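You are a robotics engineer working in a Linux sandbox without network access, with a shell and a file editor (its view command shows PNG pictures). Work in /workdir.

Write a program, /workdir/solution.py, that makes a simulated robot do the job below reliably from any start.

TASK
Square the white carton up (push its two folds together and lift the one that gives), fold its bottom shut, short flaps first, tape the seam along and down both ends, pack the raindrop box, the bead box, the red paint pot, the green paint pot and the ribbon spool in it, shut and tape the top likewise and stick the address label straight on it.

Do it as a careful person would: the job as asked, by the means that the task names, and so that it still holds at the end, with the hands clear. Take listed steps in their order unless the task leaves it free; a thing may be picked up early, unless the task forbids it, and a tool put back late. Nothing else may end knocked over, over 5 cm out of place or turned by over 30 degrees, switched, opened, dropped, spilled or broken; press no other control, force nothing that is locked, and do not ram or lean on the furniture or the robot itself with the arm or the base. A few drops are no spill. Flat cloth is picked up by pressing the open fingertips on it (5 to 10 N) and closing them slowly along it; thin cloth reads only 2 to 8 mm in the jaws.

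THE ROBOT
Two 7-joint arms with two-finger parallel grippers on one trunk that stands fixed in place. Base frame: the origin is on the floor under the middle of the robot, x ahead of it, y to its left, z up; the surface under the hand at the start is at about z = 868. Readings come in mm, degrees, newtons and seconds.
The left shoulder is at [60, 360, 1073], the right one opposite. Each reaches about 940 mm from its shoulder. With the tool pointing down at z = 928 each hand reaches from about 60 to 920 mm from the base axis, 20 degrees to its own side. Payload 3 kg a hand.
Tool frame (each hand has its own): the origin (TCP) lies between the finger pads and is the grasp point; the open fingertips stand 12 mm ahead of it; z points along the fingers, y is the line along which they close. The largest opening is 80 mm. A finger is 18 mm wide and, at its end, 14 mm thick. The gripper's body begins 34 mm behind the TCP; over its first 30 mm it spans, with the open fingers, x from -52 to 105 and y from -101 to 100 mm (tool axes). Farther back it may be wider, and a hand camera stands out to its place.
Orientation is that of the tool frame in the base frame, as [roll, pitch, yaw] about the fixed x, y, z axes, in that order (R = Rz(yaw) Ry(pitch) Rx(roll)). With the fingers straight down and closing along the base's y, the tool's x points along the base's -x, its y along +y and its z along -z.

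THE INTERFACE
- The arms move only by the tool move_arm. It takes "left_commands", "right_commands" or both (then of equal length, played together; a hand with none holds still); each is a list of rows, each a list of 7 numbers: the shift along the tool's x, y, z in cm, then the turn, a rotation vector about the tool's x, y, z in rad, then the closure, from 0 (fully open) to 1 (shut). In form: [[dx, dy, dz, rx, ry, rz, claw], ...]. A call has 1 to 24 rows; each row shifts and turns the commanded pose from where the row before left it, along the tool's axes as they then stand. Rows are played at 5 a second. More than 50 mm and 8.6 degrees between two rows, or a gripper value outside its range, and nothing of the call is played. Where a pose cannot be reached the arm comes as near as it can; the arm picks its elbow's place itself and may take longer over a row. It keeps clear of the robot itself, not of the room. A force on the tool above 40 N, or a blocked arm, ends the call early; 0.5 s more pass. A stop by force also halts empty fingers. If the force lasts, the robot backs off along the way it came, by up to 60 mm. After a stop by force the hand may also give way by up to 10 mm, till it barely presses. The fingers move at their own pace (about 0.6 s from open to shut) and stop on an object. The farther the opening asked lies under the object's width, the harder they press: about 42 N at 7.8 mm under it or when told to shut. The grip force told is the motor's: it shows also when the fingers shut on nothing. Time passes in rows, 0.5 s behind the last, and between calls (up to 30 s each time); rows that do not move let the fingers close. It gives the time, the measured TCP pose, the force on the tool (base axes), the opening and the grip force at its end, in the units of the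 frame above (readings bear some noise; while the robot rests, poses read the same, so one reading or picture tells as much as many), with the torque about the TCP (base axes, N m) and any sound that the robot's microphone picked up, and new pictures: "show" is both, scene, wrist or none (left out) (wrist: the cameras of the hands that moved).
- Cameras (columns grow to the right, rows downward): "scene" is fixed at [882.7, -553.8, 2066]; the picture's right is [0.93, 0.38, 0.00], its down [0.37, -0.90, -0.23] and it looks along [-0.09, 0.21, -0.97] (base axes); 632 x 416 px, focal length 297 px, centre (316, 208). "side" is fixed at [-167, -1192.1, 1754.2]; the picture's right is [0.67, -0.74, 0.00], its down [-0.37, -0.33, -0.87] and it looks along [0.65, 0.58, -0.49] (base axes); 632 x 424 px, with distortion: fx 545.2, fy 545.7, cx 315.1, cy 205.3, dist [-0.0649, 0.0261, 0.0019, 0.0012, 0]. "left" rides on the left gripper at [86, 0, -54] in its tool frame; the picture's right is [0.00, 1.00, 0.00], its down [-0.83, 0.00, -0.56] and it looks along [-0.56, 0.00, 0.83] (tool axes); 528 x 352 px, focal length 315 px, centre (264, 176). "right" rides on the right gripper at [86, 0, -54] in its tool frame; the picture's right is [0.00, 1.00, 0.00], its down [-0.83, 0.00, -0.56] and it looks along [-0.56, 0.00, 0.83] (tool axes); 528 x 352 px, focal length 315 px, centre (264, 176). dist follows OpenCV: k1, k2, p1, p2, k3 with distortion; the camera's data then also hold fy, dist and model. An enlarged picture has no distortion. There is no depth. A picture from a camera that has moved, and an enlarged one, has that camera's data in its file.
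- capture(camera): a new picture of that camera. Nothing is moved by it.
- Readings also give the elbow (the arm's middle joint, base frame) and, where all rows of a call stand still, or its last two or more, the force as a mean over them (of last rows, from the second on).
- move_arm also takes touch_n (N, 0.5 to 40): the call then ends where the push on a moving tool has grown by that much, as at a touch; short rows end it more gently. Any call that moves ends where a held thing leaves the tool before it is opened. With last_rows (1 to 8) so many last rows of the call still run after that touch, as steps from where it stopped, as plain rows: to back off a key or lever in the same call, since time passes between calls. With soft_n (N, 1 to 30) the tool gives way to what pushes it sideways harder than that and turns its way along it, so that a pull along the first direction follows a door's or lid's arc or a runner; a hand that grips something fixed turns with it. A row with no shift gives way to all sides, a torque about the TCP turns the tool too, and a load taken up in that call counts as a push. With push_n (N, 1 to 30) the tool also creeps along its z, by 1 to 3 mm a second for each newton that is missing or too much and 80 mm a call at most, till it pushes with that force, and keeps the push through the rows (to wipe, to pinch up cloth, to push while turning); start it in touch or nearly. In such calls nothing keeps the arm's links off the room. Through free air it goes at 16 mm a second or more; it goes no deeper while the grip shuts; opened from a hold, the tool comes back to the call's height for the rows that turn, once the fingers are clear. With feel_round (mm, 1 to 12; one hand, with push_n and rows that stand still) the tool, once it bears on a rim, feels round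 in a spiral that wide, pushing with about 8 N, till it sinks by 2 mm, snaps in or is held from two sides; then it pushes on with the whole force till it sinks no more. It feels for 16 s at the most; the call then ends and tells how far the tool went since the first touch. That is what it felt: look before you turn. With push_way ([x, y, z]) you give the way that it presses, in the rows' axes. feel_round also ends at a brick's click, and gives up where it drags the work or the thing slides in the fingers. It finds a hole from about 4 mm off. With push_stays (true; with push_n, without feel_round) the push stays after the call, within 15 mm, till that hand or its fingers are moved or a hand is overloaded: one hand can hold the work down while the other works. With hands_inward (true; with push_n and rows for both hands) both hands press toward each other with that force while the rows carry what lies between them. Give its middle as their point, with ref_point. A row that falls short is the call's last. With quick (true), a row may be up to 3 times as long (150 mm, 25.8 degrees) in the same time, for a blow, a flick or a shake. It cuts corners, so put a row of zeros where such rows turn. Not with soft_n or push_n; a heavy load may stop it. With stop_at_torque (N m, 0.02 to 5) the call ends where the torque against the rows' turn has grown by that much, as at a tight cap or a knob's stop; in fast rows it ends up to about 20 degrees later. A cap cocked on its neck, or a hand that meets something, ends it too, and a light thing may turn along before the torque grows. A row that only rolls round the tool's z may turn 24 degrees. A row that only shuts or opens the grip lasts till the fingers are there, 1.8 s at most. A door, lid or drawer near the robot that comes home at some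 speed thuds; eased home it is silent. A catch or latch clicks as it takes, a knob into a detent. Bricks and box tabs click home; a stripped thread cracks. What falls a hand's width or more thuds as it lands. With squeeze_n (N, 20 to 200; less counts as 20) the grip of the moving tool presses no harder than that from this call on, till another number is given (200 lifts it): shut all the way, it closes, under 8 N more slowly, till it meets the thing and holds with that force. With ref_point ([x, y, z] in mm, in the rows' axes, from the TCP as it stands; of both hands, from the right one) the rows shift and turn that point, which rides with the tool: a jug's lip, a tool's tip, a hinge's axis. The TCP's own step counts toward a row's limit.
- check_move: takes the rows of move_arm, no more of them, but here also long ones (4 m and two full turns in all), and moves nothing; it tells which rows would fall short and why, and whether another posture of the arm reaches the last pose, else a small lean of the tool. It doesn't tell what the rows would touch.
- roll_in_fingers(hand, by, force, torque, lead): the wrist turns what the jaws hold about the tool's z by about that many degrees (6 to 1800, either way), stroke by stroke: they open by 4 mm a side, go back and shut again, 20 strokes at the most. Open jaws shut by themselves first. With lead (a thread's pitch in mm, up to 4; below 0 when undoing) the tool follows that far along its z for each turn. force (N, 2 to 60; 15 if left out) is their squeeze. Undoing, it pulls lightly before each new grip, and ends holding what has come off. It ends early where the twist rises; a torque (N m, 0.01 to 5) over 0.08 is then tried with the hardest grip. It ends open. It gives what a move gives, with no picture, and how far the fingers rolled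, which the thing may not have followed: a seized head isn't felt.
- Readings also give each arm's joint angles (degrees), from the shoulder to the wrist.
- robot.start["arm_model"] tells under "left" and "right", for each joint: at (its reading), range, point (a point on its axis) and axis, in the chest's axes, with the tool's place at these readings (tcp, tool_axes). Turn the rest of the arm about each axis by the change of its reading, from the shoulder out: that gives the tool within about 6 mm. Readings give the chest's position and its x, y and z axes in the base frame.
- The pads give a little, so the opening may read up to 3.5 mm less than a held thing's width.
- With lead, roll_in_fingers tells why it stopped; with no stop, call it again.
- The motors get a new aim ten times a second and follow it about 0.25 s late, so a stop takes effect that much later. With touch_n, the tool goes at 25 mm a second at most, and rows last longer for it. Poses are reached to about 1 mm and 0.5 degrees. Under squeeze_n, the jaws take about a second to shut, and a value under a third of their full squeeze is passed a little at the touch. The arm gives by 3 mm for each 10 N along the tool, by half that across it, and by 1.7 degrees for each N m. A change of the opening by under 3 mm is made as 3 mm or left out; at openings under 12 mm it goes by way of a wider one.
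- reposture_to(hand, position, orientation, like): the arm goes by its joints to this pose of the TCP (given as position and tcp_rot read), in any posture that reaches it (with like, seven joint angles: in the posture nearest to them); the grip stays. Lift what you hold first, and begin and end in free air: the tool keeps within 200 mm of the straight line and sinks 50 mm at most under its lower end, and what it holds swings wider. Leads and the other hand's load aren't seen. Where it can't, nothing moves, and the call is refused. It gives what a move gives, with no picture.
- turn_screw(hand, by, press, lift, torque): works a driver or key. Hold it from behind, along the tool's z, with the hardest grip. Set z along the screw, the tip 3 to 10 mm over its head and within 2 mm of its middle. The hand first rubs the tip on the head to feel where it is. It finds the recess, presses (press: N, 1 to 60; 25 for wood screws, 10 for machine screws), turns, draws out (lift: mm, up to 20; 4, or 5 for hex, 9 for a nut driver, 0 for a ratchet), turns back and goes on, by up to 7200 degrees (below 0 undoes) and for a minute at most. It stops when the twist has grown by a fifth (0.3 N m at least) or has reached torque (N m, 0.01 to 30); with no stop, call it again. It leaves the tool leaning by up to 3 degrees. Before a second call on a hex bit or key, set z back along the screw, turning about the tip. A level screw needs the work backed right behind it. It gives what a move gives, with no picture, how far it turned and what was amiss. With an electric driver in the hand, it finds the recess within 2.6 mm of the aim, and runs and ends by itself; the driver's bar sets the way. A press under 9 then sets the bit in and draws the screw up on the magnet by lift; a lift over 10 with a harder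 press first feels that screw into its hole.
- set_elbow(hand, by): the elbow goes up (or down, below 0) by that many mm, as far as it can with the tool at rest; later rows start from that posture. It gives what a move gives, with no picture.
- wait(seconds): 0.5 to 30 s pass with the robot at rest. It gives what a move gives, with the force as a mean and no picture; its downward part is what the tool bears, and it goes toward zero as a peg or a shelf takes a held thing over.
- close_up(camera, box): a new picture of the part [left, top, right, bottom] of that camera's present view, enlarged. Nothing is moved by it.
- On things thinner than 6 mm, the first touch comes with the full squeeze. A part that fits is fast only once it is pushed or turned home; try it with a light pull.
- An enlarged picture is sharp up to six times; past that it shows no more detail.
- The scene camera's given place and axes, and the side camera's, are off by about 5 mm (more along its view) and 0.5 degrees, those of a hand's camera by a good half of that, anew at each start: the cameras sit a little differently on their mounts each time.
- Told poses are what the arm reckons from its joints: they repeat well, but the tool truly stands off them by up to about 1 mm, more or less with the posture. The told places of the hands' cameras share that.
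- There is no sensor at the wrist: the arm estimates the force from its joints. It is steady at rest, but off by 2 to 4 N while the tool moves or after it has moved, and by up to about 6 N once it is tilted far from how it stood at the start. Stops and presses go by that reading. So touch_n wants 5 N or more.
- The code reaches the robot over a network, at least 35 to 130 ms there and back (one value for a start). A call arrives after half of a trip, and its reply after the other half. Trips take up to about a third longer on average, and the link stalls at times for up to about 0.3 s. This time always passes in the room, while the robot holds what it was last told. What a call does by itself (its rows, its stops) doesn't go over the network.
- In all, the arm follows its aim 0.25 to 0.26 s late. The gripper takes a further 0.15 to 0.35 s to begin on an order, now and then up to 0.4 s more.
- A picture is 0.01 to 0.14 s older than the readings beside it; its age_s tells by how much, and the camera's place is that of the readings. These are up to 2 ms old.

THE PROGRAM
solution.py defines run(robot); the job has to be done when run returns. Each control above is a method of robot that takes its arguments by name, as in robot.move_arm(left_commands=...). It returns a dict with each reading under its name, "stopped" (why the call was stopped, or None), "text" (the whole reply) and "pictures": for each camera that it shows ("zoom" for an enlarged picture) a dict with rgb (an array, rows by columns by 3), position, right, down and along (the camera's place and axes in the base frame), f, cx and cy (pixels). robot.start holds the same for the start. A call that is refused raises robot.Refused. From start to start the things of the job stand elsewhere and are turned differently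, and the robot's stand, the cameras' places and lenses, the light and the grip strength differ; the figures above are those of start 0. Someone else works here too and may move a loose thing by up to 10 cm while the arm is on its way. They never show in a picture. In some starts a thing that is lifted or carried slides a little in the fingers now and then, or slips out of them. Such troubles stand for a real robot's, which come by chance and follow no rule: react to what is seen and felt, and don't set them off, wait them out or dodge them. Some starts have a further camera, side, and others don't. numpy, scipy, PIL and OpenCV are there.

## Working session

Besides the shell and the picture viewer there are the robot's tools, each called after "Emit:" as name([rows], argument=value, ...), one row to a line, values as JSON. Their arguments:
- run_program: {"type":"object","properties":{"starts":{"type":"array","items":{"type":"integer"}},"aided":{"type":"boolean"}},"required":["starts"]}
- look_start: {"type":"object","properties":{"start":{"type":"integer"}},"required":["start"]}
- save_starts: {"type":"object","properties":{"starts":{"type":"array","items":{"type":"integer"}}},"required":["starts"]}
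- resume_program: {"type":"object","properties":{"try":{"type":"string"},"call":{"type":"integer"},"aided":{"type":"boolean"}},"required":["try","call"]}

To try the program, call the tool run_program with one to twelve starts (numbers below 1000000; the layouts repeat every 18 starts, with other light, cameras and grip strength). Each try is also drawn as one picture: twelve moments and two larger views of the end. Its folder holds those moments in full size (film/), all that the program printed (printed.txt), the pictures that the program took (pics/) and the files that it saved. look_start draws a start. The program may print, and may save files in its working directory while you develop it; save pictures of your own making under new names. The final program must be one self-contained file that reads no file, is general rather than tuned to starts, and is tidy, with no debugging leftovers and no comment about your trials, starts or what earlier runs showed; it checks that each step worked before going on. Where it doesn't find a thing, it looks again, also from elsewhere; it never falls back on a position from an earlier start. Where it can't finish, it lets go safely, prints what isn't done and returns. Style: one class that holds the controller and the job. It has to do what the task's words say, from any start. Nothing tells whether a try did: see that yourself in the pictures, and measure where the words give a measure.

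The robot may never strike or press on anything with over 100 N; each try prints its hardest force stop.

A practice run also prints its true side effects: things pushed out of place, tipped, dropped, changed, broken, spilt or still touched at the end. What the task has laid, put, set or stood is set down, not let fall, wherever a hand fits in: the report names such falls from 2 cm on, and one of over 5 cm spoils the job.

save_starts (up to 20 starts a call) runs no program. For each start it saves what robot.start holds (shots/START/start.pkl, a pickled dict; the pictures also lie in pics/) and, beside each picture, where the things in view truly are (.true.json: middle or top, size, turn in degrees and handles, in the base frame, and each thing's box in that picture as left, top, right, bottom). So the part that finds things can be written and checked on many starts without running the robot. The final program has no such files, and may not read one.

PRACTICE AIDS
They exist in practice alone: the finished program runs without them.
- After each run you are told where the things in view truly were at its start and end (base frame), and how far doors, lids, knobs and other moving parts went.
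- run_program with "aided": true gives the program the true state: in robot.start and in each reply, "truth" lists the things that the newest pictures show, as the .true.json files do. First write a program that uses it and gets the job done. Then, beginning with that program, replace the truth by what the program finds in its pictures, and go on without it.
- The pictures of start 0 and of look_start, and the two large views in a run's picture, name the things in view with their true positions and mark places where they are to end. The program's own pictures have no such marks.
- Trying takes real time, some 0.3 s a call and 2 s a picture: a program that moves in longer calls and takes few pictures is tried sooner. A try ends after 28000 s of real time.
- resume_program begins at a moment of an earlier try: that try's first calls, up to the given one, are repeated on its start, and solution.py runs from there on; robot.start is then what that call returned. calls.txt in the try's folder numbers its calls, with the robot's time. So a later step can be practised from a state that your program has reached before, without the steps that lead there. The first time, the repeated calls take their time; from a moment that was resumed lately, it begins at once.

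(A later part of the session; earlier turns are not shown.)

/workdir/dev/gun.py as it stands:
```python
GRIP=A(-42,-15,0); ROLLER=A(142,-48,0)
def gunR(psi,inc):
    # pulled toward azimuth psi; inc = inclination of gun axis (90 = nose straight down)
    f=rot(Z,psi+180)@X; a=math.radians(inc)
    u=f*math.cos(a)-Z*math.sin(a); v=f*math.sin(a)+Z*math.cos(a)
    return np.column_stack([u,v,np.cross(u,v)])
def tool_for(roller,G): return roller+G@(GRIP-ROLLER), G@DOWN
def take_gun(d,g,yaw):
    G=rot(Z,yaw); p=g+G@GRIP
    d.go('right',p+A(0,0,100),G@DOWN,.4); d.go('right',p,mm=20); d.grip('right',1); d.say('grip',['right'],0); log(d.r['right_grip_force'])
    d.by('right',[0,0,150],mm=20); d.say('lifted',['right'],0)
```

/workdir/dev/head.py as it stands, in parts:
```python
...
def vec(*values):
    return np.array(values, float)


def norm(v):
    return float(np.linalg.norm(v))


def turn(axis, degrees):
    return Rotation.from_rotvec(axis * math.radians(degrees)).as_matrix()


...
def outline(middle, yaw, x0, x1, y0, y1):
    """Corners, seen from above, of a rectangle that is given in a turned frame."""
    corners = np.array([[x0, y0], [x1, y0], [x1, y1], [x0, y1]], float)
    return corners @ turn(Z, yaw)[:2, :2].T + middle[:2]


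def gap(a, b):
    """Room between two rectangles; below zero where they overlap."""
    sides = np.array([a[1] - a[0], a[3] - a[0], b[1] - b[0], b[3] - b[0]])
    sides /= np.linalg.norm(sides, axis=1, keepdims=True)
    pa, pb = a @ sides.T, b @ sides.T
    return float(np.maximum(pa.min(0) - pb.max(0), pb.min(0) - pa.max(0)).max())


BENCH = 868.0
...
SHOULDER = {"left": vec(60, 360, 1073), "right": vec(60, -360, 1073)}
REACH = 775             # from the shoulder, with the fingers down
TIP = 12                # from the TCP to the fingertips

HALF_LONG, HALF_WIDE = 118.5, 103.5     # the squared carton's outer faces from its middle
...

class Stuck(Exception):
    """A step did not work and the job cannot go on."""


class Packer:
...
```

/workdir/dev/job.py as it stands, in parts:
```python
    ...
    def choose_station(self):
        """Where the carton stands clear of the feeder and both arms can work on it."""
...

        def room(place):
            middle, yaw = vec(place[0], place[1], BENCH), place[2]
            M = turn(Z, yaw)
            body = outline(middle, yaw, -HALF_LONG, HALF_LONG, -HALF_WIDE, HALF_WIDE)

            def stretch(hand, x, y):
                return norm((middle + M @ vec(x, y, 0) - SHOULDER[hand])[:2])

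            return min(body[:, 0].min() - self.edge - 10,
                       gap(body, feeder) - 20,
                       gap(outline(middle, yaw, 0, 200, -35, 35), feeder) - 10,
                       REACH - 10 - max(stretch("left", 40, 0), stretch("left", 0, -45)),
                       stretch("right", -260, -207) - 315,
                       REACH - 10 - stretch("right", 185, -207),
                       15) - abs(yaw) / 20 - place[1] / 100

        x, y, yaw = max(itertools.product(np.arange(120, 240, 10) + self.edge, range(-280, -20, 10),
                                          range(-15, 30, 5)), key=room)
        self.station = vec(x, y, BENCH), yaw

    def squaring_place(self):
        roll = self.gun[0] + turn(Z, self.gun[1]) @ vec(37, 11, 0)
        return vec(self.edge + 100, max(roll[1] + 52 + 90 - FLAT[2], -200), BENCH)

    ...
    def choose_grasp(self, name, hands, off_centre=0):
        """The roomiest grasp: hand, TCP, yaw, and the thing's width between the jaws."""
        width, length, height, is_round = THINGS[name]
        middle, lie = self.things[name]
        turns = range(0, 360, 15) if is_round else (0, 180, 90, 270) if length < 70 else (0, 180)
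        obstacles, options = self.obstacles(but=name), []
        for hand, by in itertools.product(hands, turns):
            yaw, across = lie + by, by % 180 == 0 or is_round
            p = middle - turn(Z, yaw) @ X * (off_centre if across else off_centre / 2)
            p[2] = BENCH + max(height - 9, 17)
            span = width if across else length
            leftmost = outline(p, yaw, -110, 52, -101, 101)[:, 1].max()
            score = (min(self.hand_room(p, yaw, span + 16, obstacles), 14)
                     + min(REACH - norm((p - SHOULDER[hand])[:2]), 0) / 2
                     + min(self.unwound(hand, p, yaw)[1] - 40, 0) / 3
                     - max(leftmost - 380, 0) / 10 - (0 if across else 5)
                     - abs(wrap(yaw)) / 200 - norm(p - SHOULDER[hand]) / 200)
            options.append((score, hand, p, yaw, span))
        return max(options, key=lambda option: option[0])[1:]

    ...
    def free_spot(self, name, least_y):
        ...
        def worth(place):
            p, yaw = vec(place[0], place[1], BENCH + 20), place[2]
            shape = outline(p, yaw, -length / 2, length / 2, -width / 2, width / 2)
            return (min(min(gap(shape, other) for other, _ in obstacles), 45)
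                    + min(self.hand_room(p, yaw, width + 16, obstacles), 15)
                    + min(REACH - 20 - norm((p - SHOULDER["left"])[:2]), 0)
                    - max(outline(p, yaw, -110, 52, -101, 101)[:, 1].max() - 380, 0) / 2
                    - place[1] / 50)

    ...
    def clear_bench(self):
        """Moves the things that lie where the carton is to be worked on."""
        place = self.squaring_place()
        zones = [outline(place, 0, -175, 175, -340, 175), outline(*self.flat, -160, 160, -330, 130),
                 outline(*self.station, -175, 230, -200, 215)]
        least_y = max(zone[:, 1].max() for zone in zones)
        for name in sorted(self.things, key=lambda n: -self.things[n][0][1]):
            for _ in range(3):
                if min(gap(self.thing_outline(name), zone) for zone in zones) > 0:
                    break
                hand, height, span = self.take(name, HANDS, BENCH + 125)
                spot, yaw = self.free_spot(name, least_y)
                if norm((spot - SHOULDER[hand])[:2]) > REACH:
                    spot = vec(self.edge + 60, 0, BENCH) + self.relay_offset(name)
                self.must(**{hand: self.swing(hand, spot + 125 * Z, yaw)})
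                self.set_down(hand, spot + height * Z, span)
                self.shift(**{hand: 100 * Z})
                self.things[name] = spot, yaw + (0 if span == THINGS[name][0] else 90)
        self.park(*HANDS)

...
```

Emit:
resume_program(try="030_start13", call=74, aided=true)

```text
start 13: the program ran to its end; ended at 219 s after 78 calls; force stops 0; side effects: none; picture: runs/034_start13/film.png
truly, at the start (base frame, mm): white carton middle [660.0, -80.0, 870.0], turned -90.0 degrees; raindrop box middle [681.0, 88.0, 884.0], turned 57.0 degrees; white carton inside top [620.0, -80.0, 971.0], turned -90.0 degrees; bead box middle [653.0, 230.0, 885.0], turned -104.0 degrees; red paint pot middle [560.0, 86.0, 890.0], turned 61.0 degrees; green paint pot middle [641.0, 294.0, 890.0], turned 172.0 degrees; ribbon spool middle [526.0, 324.0, 881.0], turned 68.0 degrees; address label middle [808.0, 150.0, 943.0], turned -90.0 degrees; white carton back wall middle [660.0, -280.0, 881.0], turned to 178.0 degrees (shut 90.0, open 0.0); white carton back bottom flap middle [564.0, -280.0, 881.0], turned to 0.0 degrees (shut 90.0, open 0.0); white carton left wall middle [660.0, -65.0, 877.0], turned to 2.0 degrees (shut 90.0, open 0.0); white carton right wall middle [660.0, -295.0, 873.0], turned to 2.0 degrees (shut 90.0, open 0.0); white carton left bottom flap middle [568.0, -65.0, 877.0], turned to 0.0 degrees (shut 90.0, open 0.0); white carton front bottom flap middle [564.0, -80.0, 870.0], turned to 0.0 degrees (shut 90.0, open 0.0); white carton back top flap middle [756.0, -280.0, 881.0], turned to 0.0 degrees (shut 90.0, open 0.0); white carton left top flap middle [752.0, -65.0, 877.0], turned to 0.0 degrees (shut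 90.0, open 0.0)
truly, at the end (base frame, mm): white carton middle [633.0, -140.0, 1014.0], turned -10.0 degrees; raindrop box middle [546.0, 231.0, 884.0], turned 90.0 degrees; white carton inside top [651.0, -40.0, 1054.0], turned -10.0 degrees; bead box middle [653.0, 230.0, 885.0], turned -104.0 degrees; red paint pot middle [754.0, 277.0, 890.0], turned -30.0 degrees; green paint pot middle [641.0, 294.0, 890.0], turned 172.0 degrees; ribbon spool middle [526.0, 324.0, 881.0], turned 68.0 degrees; address label middle [808.0, 150.0, 943.0], turned -90.0 degrees; white carton left bottom flap middle [567.0, -30.0, 1107.0], turned to 0.0 degrees (shut 90.0, open 0.0); white carton front bottom flap middle [633.0, -140.0, 1111.0], turned to -0.0 degrees (shut 90.0, open 0.0); white carton left wall middle [567.0, -30.0, 1014.0], turned to 71.0 degrees (shut 90.0, open 0.0); white carton back bottom flap middle [730.0, 39.0, 1111.0], turned to 0.0 degrees (shut 90.0, open 0.0); white carton right bottom flap middle [797.0, -72.0, 1107.0], turned to -0.0 degrees (shut 90.0, open 0.0); white carton back wall middle [730.0, 39.0, 1014.0], turned to 109.0 degrees (shut 90.0, open 0.0); white carton left top flap middle [567.0, -30.0, 922.0], turned to 0.0 degrees (shut 90.0, open 0.0); white carton right wall middle [797.0, -71.0, 1014.0], turned to 71.0 degrees (shut 90.0, open 0.0)
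truly, parts that move: white carton back wall turns from 90 (shut) to 0 (open) degrees: 178 at the start, 87.9 to 178 on the way, 109 at the end; white carton back bottom flap turns from 90 (shut) to 0 (open) degrees: 0 at the start, 0 to 0 on the way, 0 at the end; white carton left wall turns from 90 (shut) to 0 (open) degrees: 2 at the start, 2 to 92.1 on the way, 71 at the end; white carton right wall turns from 90 (shut) to 0 (open) degrees: 2 at the start, 2 to 92.1 on the way, 71 at the end; white carton left bottom flap turns from 90 (shut) to 0 (open) degrees: 0 at the start, 0 to 0 on the way, 0 at the end; white carton front bottom flap turns from 90 (shut) to 0 (open) degrees: 0 at the start, -4 to 0.1 on the way, -0 at the end; white carton back top flap turns from 90 (shut) to 0 (open) degrees: 0 at the start, -0.3 to 0 on the way, -0.3 at the end; white carton left top flap turns from 90 (shut) to 0 (open) degrees: 0 at the start, 0 to 0 on the way, 0 at the end
STUCK shut a place is out of reach
```

```bash
cd /workdir/dev; ./G - square | tail -n +7
```

```text
124 square_up.lift L[592 58 887] F[0 10 -2] w41 R[592 -272 1039] F[-1 -7 6] w80 | C[592 -70 872] y-90 t1 lw53
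127 square_up.lift L[593 65 893] F[-1 7 2] w41 R[592 -214 1071] F[-1 -6 1] w80 | C[592 -70 870] y-90 t0 lw71
129 square_up.lift L[592 85 897] F[1 2 1] w41 R[591 -157 1082] F[-1 -2 -1] w80 | C[592 -78 870] y-90 t0 lw90
134 square_up.feel R[591 -158 1080] F[-3 -1 6] w80 
135 _square.square_up L[592 109 910] F[0 0 -1] w41 | C[592 -78 870] y-90 t0 lw91
141 _square.square_up L[592 118 1038] F[-1 2 -2] w62 
142 _square.square_up L[592 94 1027] F[-1 2 -3] w62 
144 _square.square_up L[591 57 1027] F[0 3 -3] w62 
149 _square.square_up R[592 -206 1053] F[0 0 -2] w0 | C[592 -70 870] y-90 t0 lw88
152 _square.square_up R[591 -205 1025] F[0 -2 -1] w62 | C[591 -72 872] y-90 t1 lw88
158 square_up.squeeze L[593 57 1026] F[-1 13 -2] w62 R[592 -205 1025] F[0 -10 -2] w62 | C[592 -73 872] y-90 t1 lw88
== stand t=157.5
159 stand_up.carry L[594 58 1133] F[-1 12 -4] w62 R[592 -204 1132] F[2 -8 -1] w62 | C[592 -73 979] y-91 t1 lw88
163 stand_up.carry L[729 39 1135] F[-2 11 -4] w63 R[728 -223 1134] F[0 -8 -2] w62 | C[575 -91 1132] y-88 t89 lw88
165 stand_up.carry L[729 39 1025] F[-2 11 -3] w63 R[728 -223 1023] F[1 -8 -2] w62 | C[575 -91 1021] y-88 t89 lw88
170 stand_up L[730 39 1025] F[1 10 -4] w62 R[728 -223 1022] F[-1 -6 -2] w62 | C[575 -92 1016] y-92 t88 lw92
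178 stand_up.lower_pinched L[728 93 1046] F[-1 2 -3] w62 R[728 -277 1044] F[-1 2 -1] w62 | C[575 -91 1014] y-92 t90 lw91
191 stand_up.park R[400 -400 1230] F[-1 0 0] w62 q[-7 -38 0 131 0 87 -7] 
== turn t=191.2
carton (array([676., -93., 868.]), -92.0)
195 turn_to_station R[575 -90 1224] F[-2 1 -1] w44 
197 turn_to_station R[575 -90 1135] F[0 1 1] w44 
199 turn_to_station.jaws R[575 -90 1135] F[0 1 1] w3 | C[575 -90 1014] y-92 t90 lw91
201 turn_to_station R[575 -90 1157] F[0 1 -2] w3 | C[570 -90 1036] y-92 t95 lw76 fb-4
206 turn_to_station R[633 -141 1157] F[-1 0 -2] w3 | C[633 -145 1036] y-10 t95 lw72 fb-4
207 turn_to_station R[632 -141 1135] F[-2 2 0] w3 | C[633 -141 1014] y-10 t90 lw71
209 turn_to_station.jaws R[633 -141 1135] F[-1 1 0] w44 | C[633 -140 1014] y-10 t90 lw71
210 turn_to_station R[632 -141 1225] F[-2 -1 -1] w44 
carton (array([651., -40., 868.]), np.float64(-10.0))
== shut t=210.3
216 _shut.fold_short_flaps R[568 -60 1220] F[-1 0 1] w0 
219 _shut.fold_short_flaps R[543 -28 1218] F[-2 1 -1] w0 q7!0 SHORT (row 11: joint 3, 7 at its end (1 is at the shoulder); short by 4.0 mm and 8.0 degrees) 
STUCK shut a place is out of reach
```

```bash
cd /workdir/dev
cat kin.py; cat ../summ.py | head -30; python3 - <<'E'
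import json,glob
for s in range(18):
    T={}
    for f in glob.glob(f'/workdir/shots/{s}/pics/*.true.json'):
        d=json.load(open(f)); d=d if isinstance(d,list) else d.get('things',d)
        for t in d: T[t['name']]=t
    o=f"{s:2d} L{T['address label']['centre'][:2]} {T['address label']['yaw']:.0f} "
    for n in ('raindrop box','bead box','red paint pot','green paint pot','ribbon spool','red tape gun'):
        o+=f" {n[:3]}{[int(v) for v in T[n]['centre'][:2]]}" if n in T else ''
    print(o)
E
```

```text
from lib import *
class Arm:
    def __init__(s,start,h):
        m=start['arm_model'][h]; s.h=h
        s.c=A(*start['chest position']); s.at=np.radians(m['at']); s.lo,s.hi=np.radians(m['range']).T
        s.P=np.array(m['point'])+s.c; s.W=np.array([unit(a) for a in m['axis']]); s.t=A(*m['tcp'])+s.c
        s.R=Rot.from_matrix(np.array(m['tool_axes']).T).as_matrix()
        s.K=np.array([[[0,-w[2],w[1]],[w[2],0,-w[0]],[-w[1],w[0],0]] for w in s.W]); s.K2=s.K@s.K
    def fk(s,q):
        d=q-s.at; E=np.eye(3)+np.sin(d)[:,None,None]*s.K+(1-np.cos(d))[:,None,None]*s.K2
        R=np.eye(3); t=np.zeros(3); P=np.empty((7,3)); W=np.empty((7,3))
        for i in range(7):
            P[i]=R@s.P[i]+t; W[i]=R@s.W[i]
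            R=R@E[i]; t=P[i]-R@s.P[i]
        return R@s.t+t,R@s.R,P,W
    def ik(s,p,R,q,it=30,margin=3,centre=0.0):
        q=q.copy(); lo=s.lo+math.radians(margin); hi=s.hi-math.radians(margin)
        for k in range(it):
            t,M,P,W=s.fk(q)
            e=np.r_[(p-t)/300,Rot.from_matrix(R@M.T).as_rotvec()]
            if np.abs(e).max()<5e-4 and (k>2 or not centre): break
            J=np.vstack([np.cross(W,t-P).T/300,W.T])
            free=np.ones(7)
            for _ in range(3):
                Jf=J*free; G=Jf.T@np.linalg.inv(Jf@Jf.T+2e-4*np.eye(6)); dq=G@e
                if centre and k<3:
                    u=(q-(lo+hi)/2)/(hi-lo)*2; dq=dq+(np.eye(7)-G@Jf)@(-centre*u**5*free)
                bad=((q+dq<lo)&(dq<0)|(q+dq>hi)&(dq>0))&(free>0)&((q<=lo+1e-3)|(q>=hi-1e-3))
                if not bad.any(): break
                free[bad]=0
            q=np.clip(q+dq*min(1,.3/(np.abs(dq).max()+1e-9)),lo,hi)
        t,M,P,W=s.fk(q)
        return q,np.linalg.norm(p-t),math.degrees(Rot.from_matrix(R@M.T).magnitude())
    def margin(s,q): return np.degrees(np.minimum(q-s.lo,s.hi-q))
    def sols(s,p,R,n=40,seed=0):
        rng=np.random.default_rng(seed); out=[]
        for i in range(n):
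            q,e,a=s.ik(p,R,s.lo+(s.hi-s.lo)*rng.uniform(.1,.9,7),60)
            if e<1 and a<.5: out.append(q)
        return out
    def follow(s,q,poses,centre=.15):
        p,R=s.fk(q)[:2]; qs=[q]; worst=0
        for p1,R1 in poses:
            rv=Rot.from_matrix(R.T@R1).as_rotvec(); k=max(1,int(max(np.linalg.norm(p1-p)/30,np.linalg.norm(rv)/.12))+1)
            for j in range(1,k+1):
                q,e,a=s.ik(p+(p1-p)*j/k,R@Rot.from_rotvec(rv*j/k).as_matrix(),q,centre=centre); worst=max(worst,e+3*a); qs.append(q)
            p,R=p1,R1
        return np.array(qs),worst
if __name__=='__main__':
    st=pickle.load(open('../shots/8/start.pkl','rb')); a=Arm(st,'right')
    for q in ([45.9,-21.8,-54.9,111.0,-125.5,-8.0,-56.2],[-14.6,19.2,-19.3,110.1,72.7,119.3,0.4]): print(a.fk(np.radians(q))[0],a.fk(np.radians(q))[2][[2,3]])
    for q4 in (6,20,27,60,150,165,174):
        q=a.at.copy(); q[3]=math.radians(q4); P=a.fk(q)[2]; print(q4,np.linalg.norm(P[4]-P[0]))
    exec(open('gun.py').read())
    G=rot(Z,10); p=A(569,-716,897)+G@GRIP
    qs,w=a.follow(a.at,[(p+A(0,0,100),G@DOWN),(p,G@DOWN),(p+A(0,0,150),G@DOWN),(A(500,-600,1150),G@DOWN),tool_for(A(680,-430,960),gunR(180,45))]); print(np.degrees(qs[-1]),w)
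import json,pickle,glob
for s in range(18):
    th={}
    for f in glob.glob(f'shots/{s}/pics/*.true.json'):
        for t in json.load(open(f))['things']: th[t['name']]=t
    st=pickle.load(open(f'shots/{s}/start.pkl','rb'))
    print('==',s,list(st['pictures']),st['left_position'],st['right_position'],st['chest position'], st['pictures']['scene']['position'])
    for n,t in th.items():
        if 'size' in t: print('   ',n,t.get('centre',t.get('top')),t['size'],t['yaw'],t.get('foot_top_z'))
 0 L[858.0, 50.0] -90  rai[727, -8] bea[681, 227] red[606, 247] gre[767, 183] rib[631, -23]
 1 L[765.0, 21.0] -98  rai[635, 225] bea[565, 88] red[813, -143] gre[663, 37] rib[628, -52]
 2 L[763.0, 29.0] -57  rai[642, -40] bea[606, 193] red[527, -31] gre[500, 74] rib[609, 54]
 3 L[816.0, -88.0] -86  rai[646, -61] bea[727, 41] red[523, -15] gre[520, 229] rib[517, 145]
 4 L[754.0, -50.0] -90  rai[488, 1] bea[730, 78] red[597, -11] gre[773, -175] rib[619, 100]
 5 L[730.0, 12.0] -106  rai[563, -57] bea[551, 173] red[422, -64] gre[499, 43] rib[631, 45]
 6 L[749.0, 120.0] -64  rai[562, 49] bea[624, 167] red[436, 92] gre[586, 300] rib[449, 185]
 7 L[808.0, 100.0] -90  rai[650, 55] bea[719, 172] red[608, 285] gre[545, 125] rib[645, 167]
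 8 L[708.0, -50.0] -90  rai[450, 10] bea[606, -15] red[426, 121] gre[607, 82] rib[508, 117]
 9 L[871.0, -29.0] -88  rai[730, 9] bea[701, 164] red[647, 241] gre[520, 59] rib[606, 117]
10 L[753.0, 78.0] -62  rai[709, -88] bea[573, 106] red[564, -9] gre[482, 127] rib[481, -61]
11 L[808.0, 100.0] -90  rai[707, 53] bea[682, 155] red[522, 42] gre[527, 277] rib[711, 240]
12 L[870.0, 48.0] -79  rai[717, 5] bea[696, 186] red[579, -47] gre[734, -83] rib[729, 99]
13 L[808.0, 150.0] -90  rai[681, 88] bea[653, 230] red[560, 86] gre[641, 294] rib[526, 324]
14 L[786.0, -31.0] -118  rai[644, -29] bea[668, 90] red[536, -44] gre[614, 173] rib[482, 42]
15 L[772.0, 88.0] -104  rai[560, 39] bea[550, 170] red[541, 258] gre[674, 215] rib[746, 258]
16 L[805.0, -76.0] -84  rai[674, 168] bea[566, 32] red[486, -194] gre[567, -48] rib[653, -52]
17 L[758.0, 150.0] -90  rai[645, 97] bea[632, 287] red[499, 150] gre[492, 313] rib[479, 242]
```

```bash
cd /workdir/dev; python3 - <<'E'
s=open('head.py').read()
s=s.replace("REACH = 775             # from the shoulder, with the fingers down\n","")
s=s.replace('''class Stuck(Exception):''','''def spare(hand, p, along=-Z):
    """How much farther the arm could stretch with its TCP at p and its fingers along that way."""
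    wrist = p - 207 * along - SHOULDER[hand]
    ahead = float(wrist @ along)
    return 715 - math.hypot(ahead, norm(wrist - ahead * along) - 88)


class Stuck(Exception):''')
open('head.py','w').write(s)
s=open('job.py').read()
a=s.index('        def room(place):'); b=s.index('    def squaring_place')
s=s[:a]+'''        def room(place):
            middle, yaw = vec(place[0], place[1], BENCH), place[2]
            M = turn(Z, yaw)
            body = outline(middle, yaw, -HALF_LONG, HALF_LONG, -HALF_WIDE, HALF_WIDE)
            arm = middle - SHOULDER["right"]
            rooms = [body[:, 0].min() - self.edge - 5,
                     gap(body, feeder) - 20,
                     gap(outline(middle, yaw, 0, 195, -35, 35), feeder) - 8,
                     spare("left", middle + M @ vec(0, -43, 235)) - 5,
                     spare("left", middle + M @ vec(40, 0, 235)) - 5,
                     spare("right", middle + M @ vec(187, 0, 320), M @ Y) - 10,
                     norm((arm + M @ vec(-275, -207, 0))[:2]) - 315,
                     2 * (yaw + 20 - math.degrees(math.atan2(arm[1], arm[0])))]
            self.rooms = rooms
            return min(*rooms, 15) - abs(yaw) / 20 - abs(place[1] + 120) / 100

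        x, y, yaw = best = max(itertools.product(np.arange(125, 260, 7) + self.edge, range(-290, -20, 10),
                                                 range(-10, 32, 3)), key=room)
        room(best)
        self.station = vec(x, y, BENCH), yaw

'''+s[b:]
s=s.replace("min(REACH - norm((p - SHOULDER[hand])[:2]), 0) / 2","min(spare(hand, p + 110 * Z) - 10, 0) / 2")
s=s.replace('min(REACH - 20 - norm((p - SHOULDER["left"])[:2]), 0)','min(spare("left", p + 215 * Z) - 10, 0)')
s=s.replace("if norm((spot - SHOULDER[hand])[:2]) > REACH:","if spare(hand, spot + 125 * Z) < 5:")
open('job.py','w').write(s)
E
cat > st.py <<'E'
import json,glob,time
exec(open('head.py').read()+open('job.py').read())
EDGES=[510,425,432,435,385,372,375,488,385,470,437,452,520,490,385,485,430,430]
def truth(s):
    T={}
    for f in glob.glob(f'/workdir/shots/{s}/pics/*.true.json'):
        for t in json.load(open(f))['things']: T[t['name']]=t
    return T
if __name__=='__main__':
  for s in range(18):
    T=truth(s); p=Packer.__new__(Packer); p.edge=EDGES[s]; L=T['address label']; p.label=vec(*L['centre']),L['yaw']+90
    t=time.time(); p.choose_station(); print(s,p.edge,p.station[0][:2],p.station[1],np.round(p.rooms).astype(int),round(time.time()-t,1))
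E
python3 st.py
```

```text
0 510 [635. -90.] 2 [-2 27 29 -1 -4 12 -3 -6] 0.6
1 425 [ 578. -140.] 17 [ 4  7  2 -1 16 21  6 28] 0.6
2 432 [ 585. -140.] 14 [ 8 16  1 -4  9 24 -3 23] 0.7
3 435 [588. -30.] 14 [ 8  9 -2 63 70  5  2  4] 0.7
4 385 [531. -30.] 26 [-11  -9  -8  99 119  19   0  22] 0.6
5 372 [ 532. -170.] 23 [ 5 30 11  6 32 51  4 42] 0.6
6 375 [ 563. -120.] 23 [33 69 41 21 42 16 21 35] 0.6
7 488 [627. -90.] 8 [ 2 -1 59  2  5 -2 10  5] 0.6
8 385 [ 538. -200.] 17 [  4  -7  -9 -18   4  63 -15  37] 0.6
9 470 [ 609. -110.] 11 [-2 65  1  0  9  8  4 13] 0.6
10 437 [ 597. -110.] 14 [15  6 28  7 19  9  6 18] 0.6
11 452 [ 612. -100.] 11 [19 22 59  5 12  4  7 12] 0.6
12 520 [645. -80.] 2 [-2 32  7 -2 -6  1  9 -7] 0.6
13 490 [629. -90.] 5 [  7  46 119   2   2   7   1  -1] 0.6
14 385 [ 545. -170.] 20 [ 8 50 -1 -1 21 47 -2 37] 0.6
15 485 [ 624. -100.] 8 [ 2 -3 44 -2  2  2  6  7] 0.6
16 430 [576. -30.] 17 [-3  7 -3 70 81  6  3  9] 0.6
17 430 [ 590. -110.] 17 [ 11  45 101  11  26   7  14  23] 0.6
```

```bash
cd /workdir/dev; cat maps.py; ls ../pics; ls ../shots/0 ../shots/0/pics; cat ../shots/0/pics/*scene.json
```

```text
from lib import *
def topdown(c,z,x0=300,x1=1100,y0=-900,y1=600,s=2.5):
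    xs=np.arange(x1,x0,-s); ys=np.arange(y1,y0,-s)
    P=np.stack([*np.meshgrid(xs,ys,indexing='ij'),np.full((len(xs),len(ys)),z)],-1)
    uv=project(c,P).astype(np.float32)
    return cv2.remap(c['rgb'],uv[...,0],uv[...,1],cv2.INTER_CUBIC)
if __name__=='__main__':
  W=np.zeros((320*6,600*3,3),np.uint8)
  for s in range(18):
    st=pickle.load(open(f'../shots/{s}/start.pkl','rb'))
    im=topdown(st['pictures']['scene'],872).copy()
    for x in range(400,1100,100): cv2.line(im,(0,int((1100-x)/2.5)),(600,int((1100-x)/2.5)),(0,255,255) if x==500 else (120,120,120),1)
    cv2.line(im,(240,0),(240,320),(0,255,255),1)
    for y in (360,-360): cv2.circle(im,(int((600-y)/2.5),int((1100-60)/2.5)),320,(255,0,255),1)
    cv2.putText(im,str(s),(5,25),0,.9,(255,255,0),2)
    W[320*(s//3):320*(s//3+1),600*(s%3):600*(s%3+1)]=im
  Image.fromarray(W).save('../pics/s.png')
s.png
scenes0.png
scenes1.png
../shots/0:
pics
start.pkl

../shots/0/pics:
000_left.json
000_left.png
000_left.true.json
000_right.json
000_right.png
000_right.true.json
000_scene.json
000_scene.png
000_scene.true.json
000_side.json
000_side.png
000_side.true.json
{"position": [882.7, -553.8, 2066.0], "right": [0.9265, 0.3763, 0.0], "down": [0.3663, -0.9016, -0.2301], "along": [-0.0866, 0.2132, -0.9732], "f": 296.7, "cx": 316.0, "cy": 208.0, "age_s": 0.079}
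```

```bash
cd /workdir/dev; python3 maps.py
```

```text
(no output)
```

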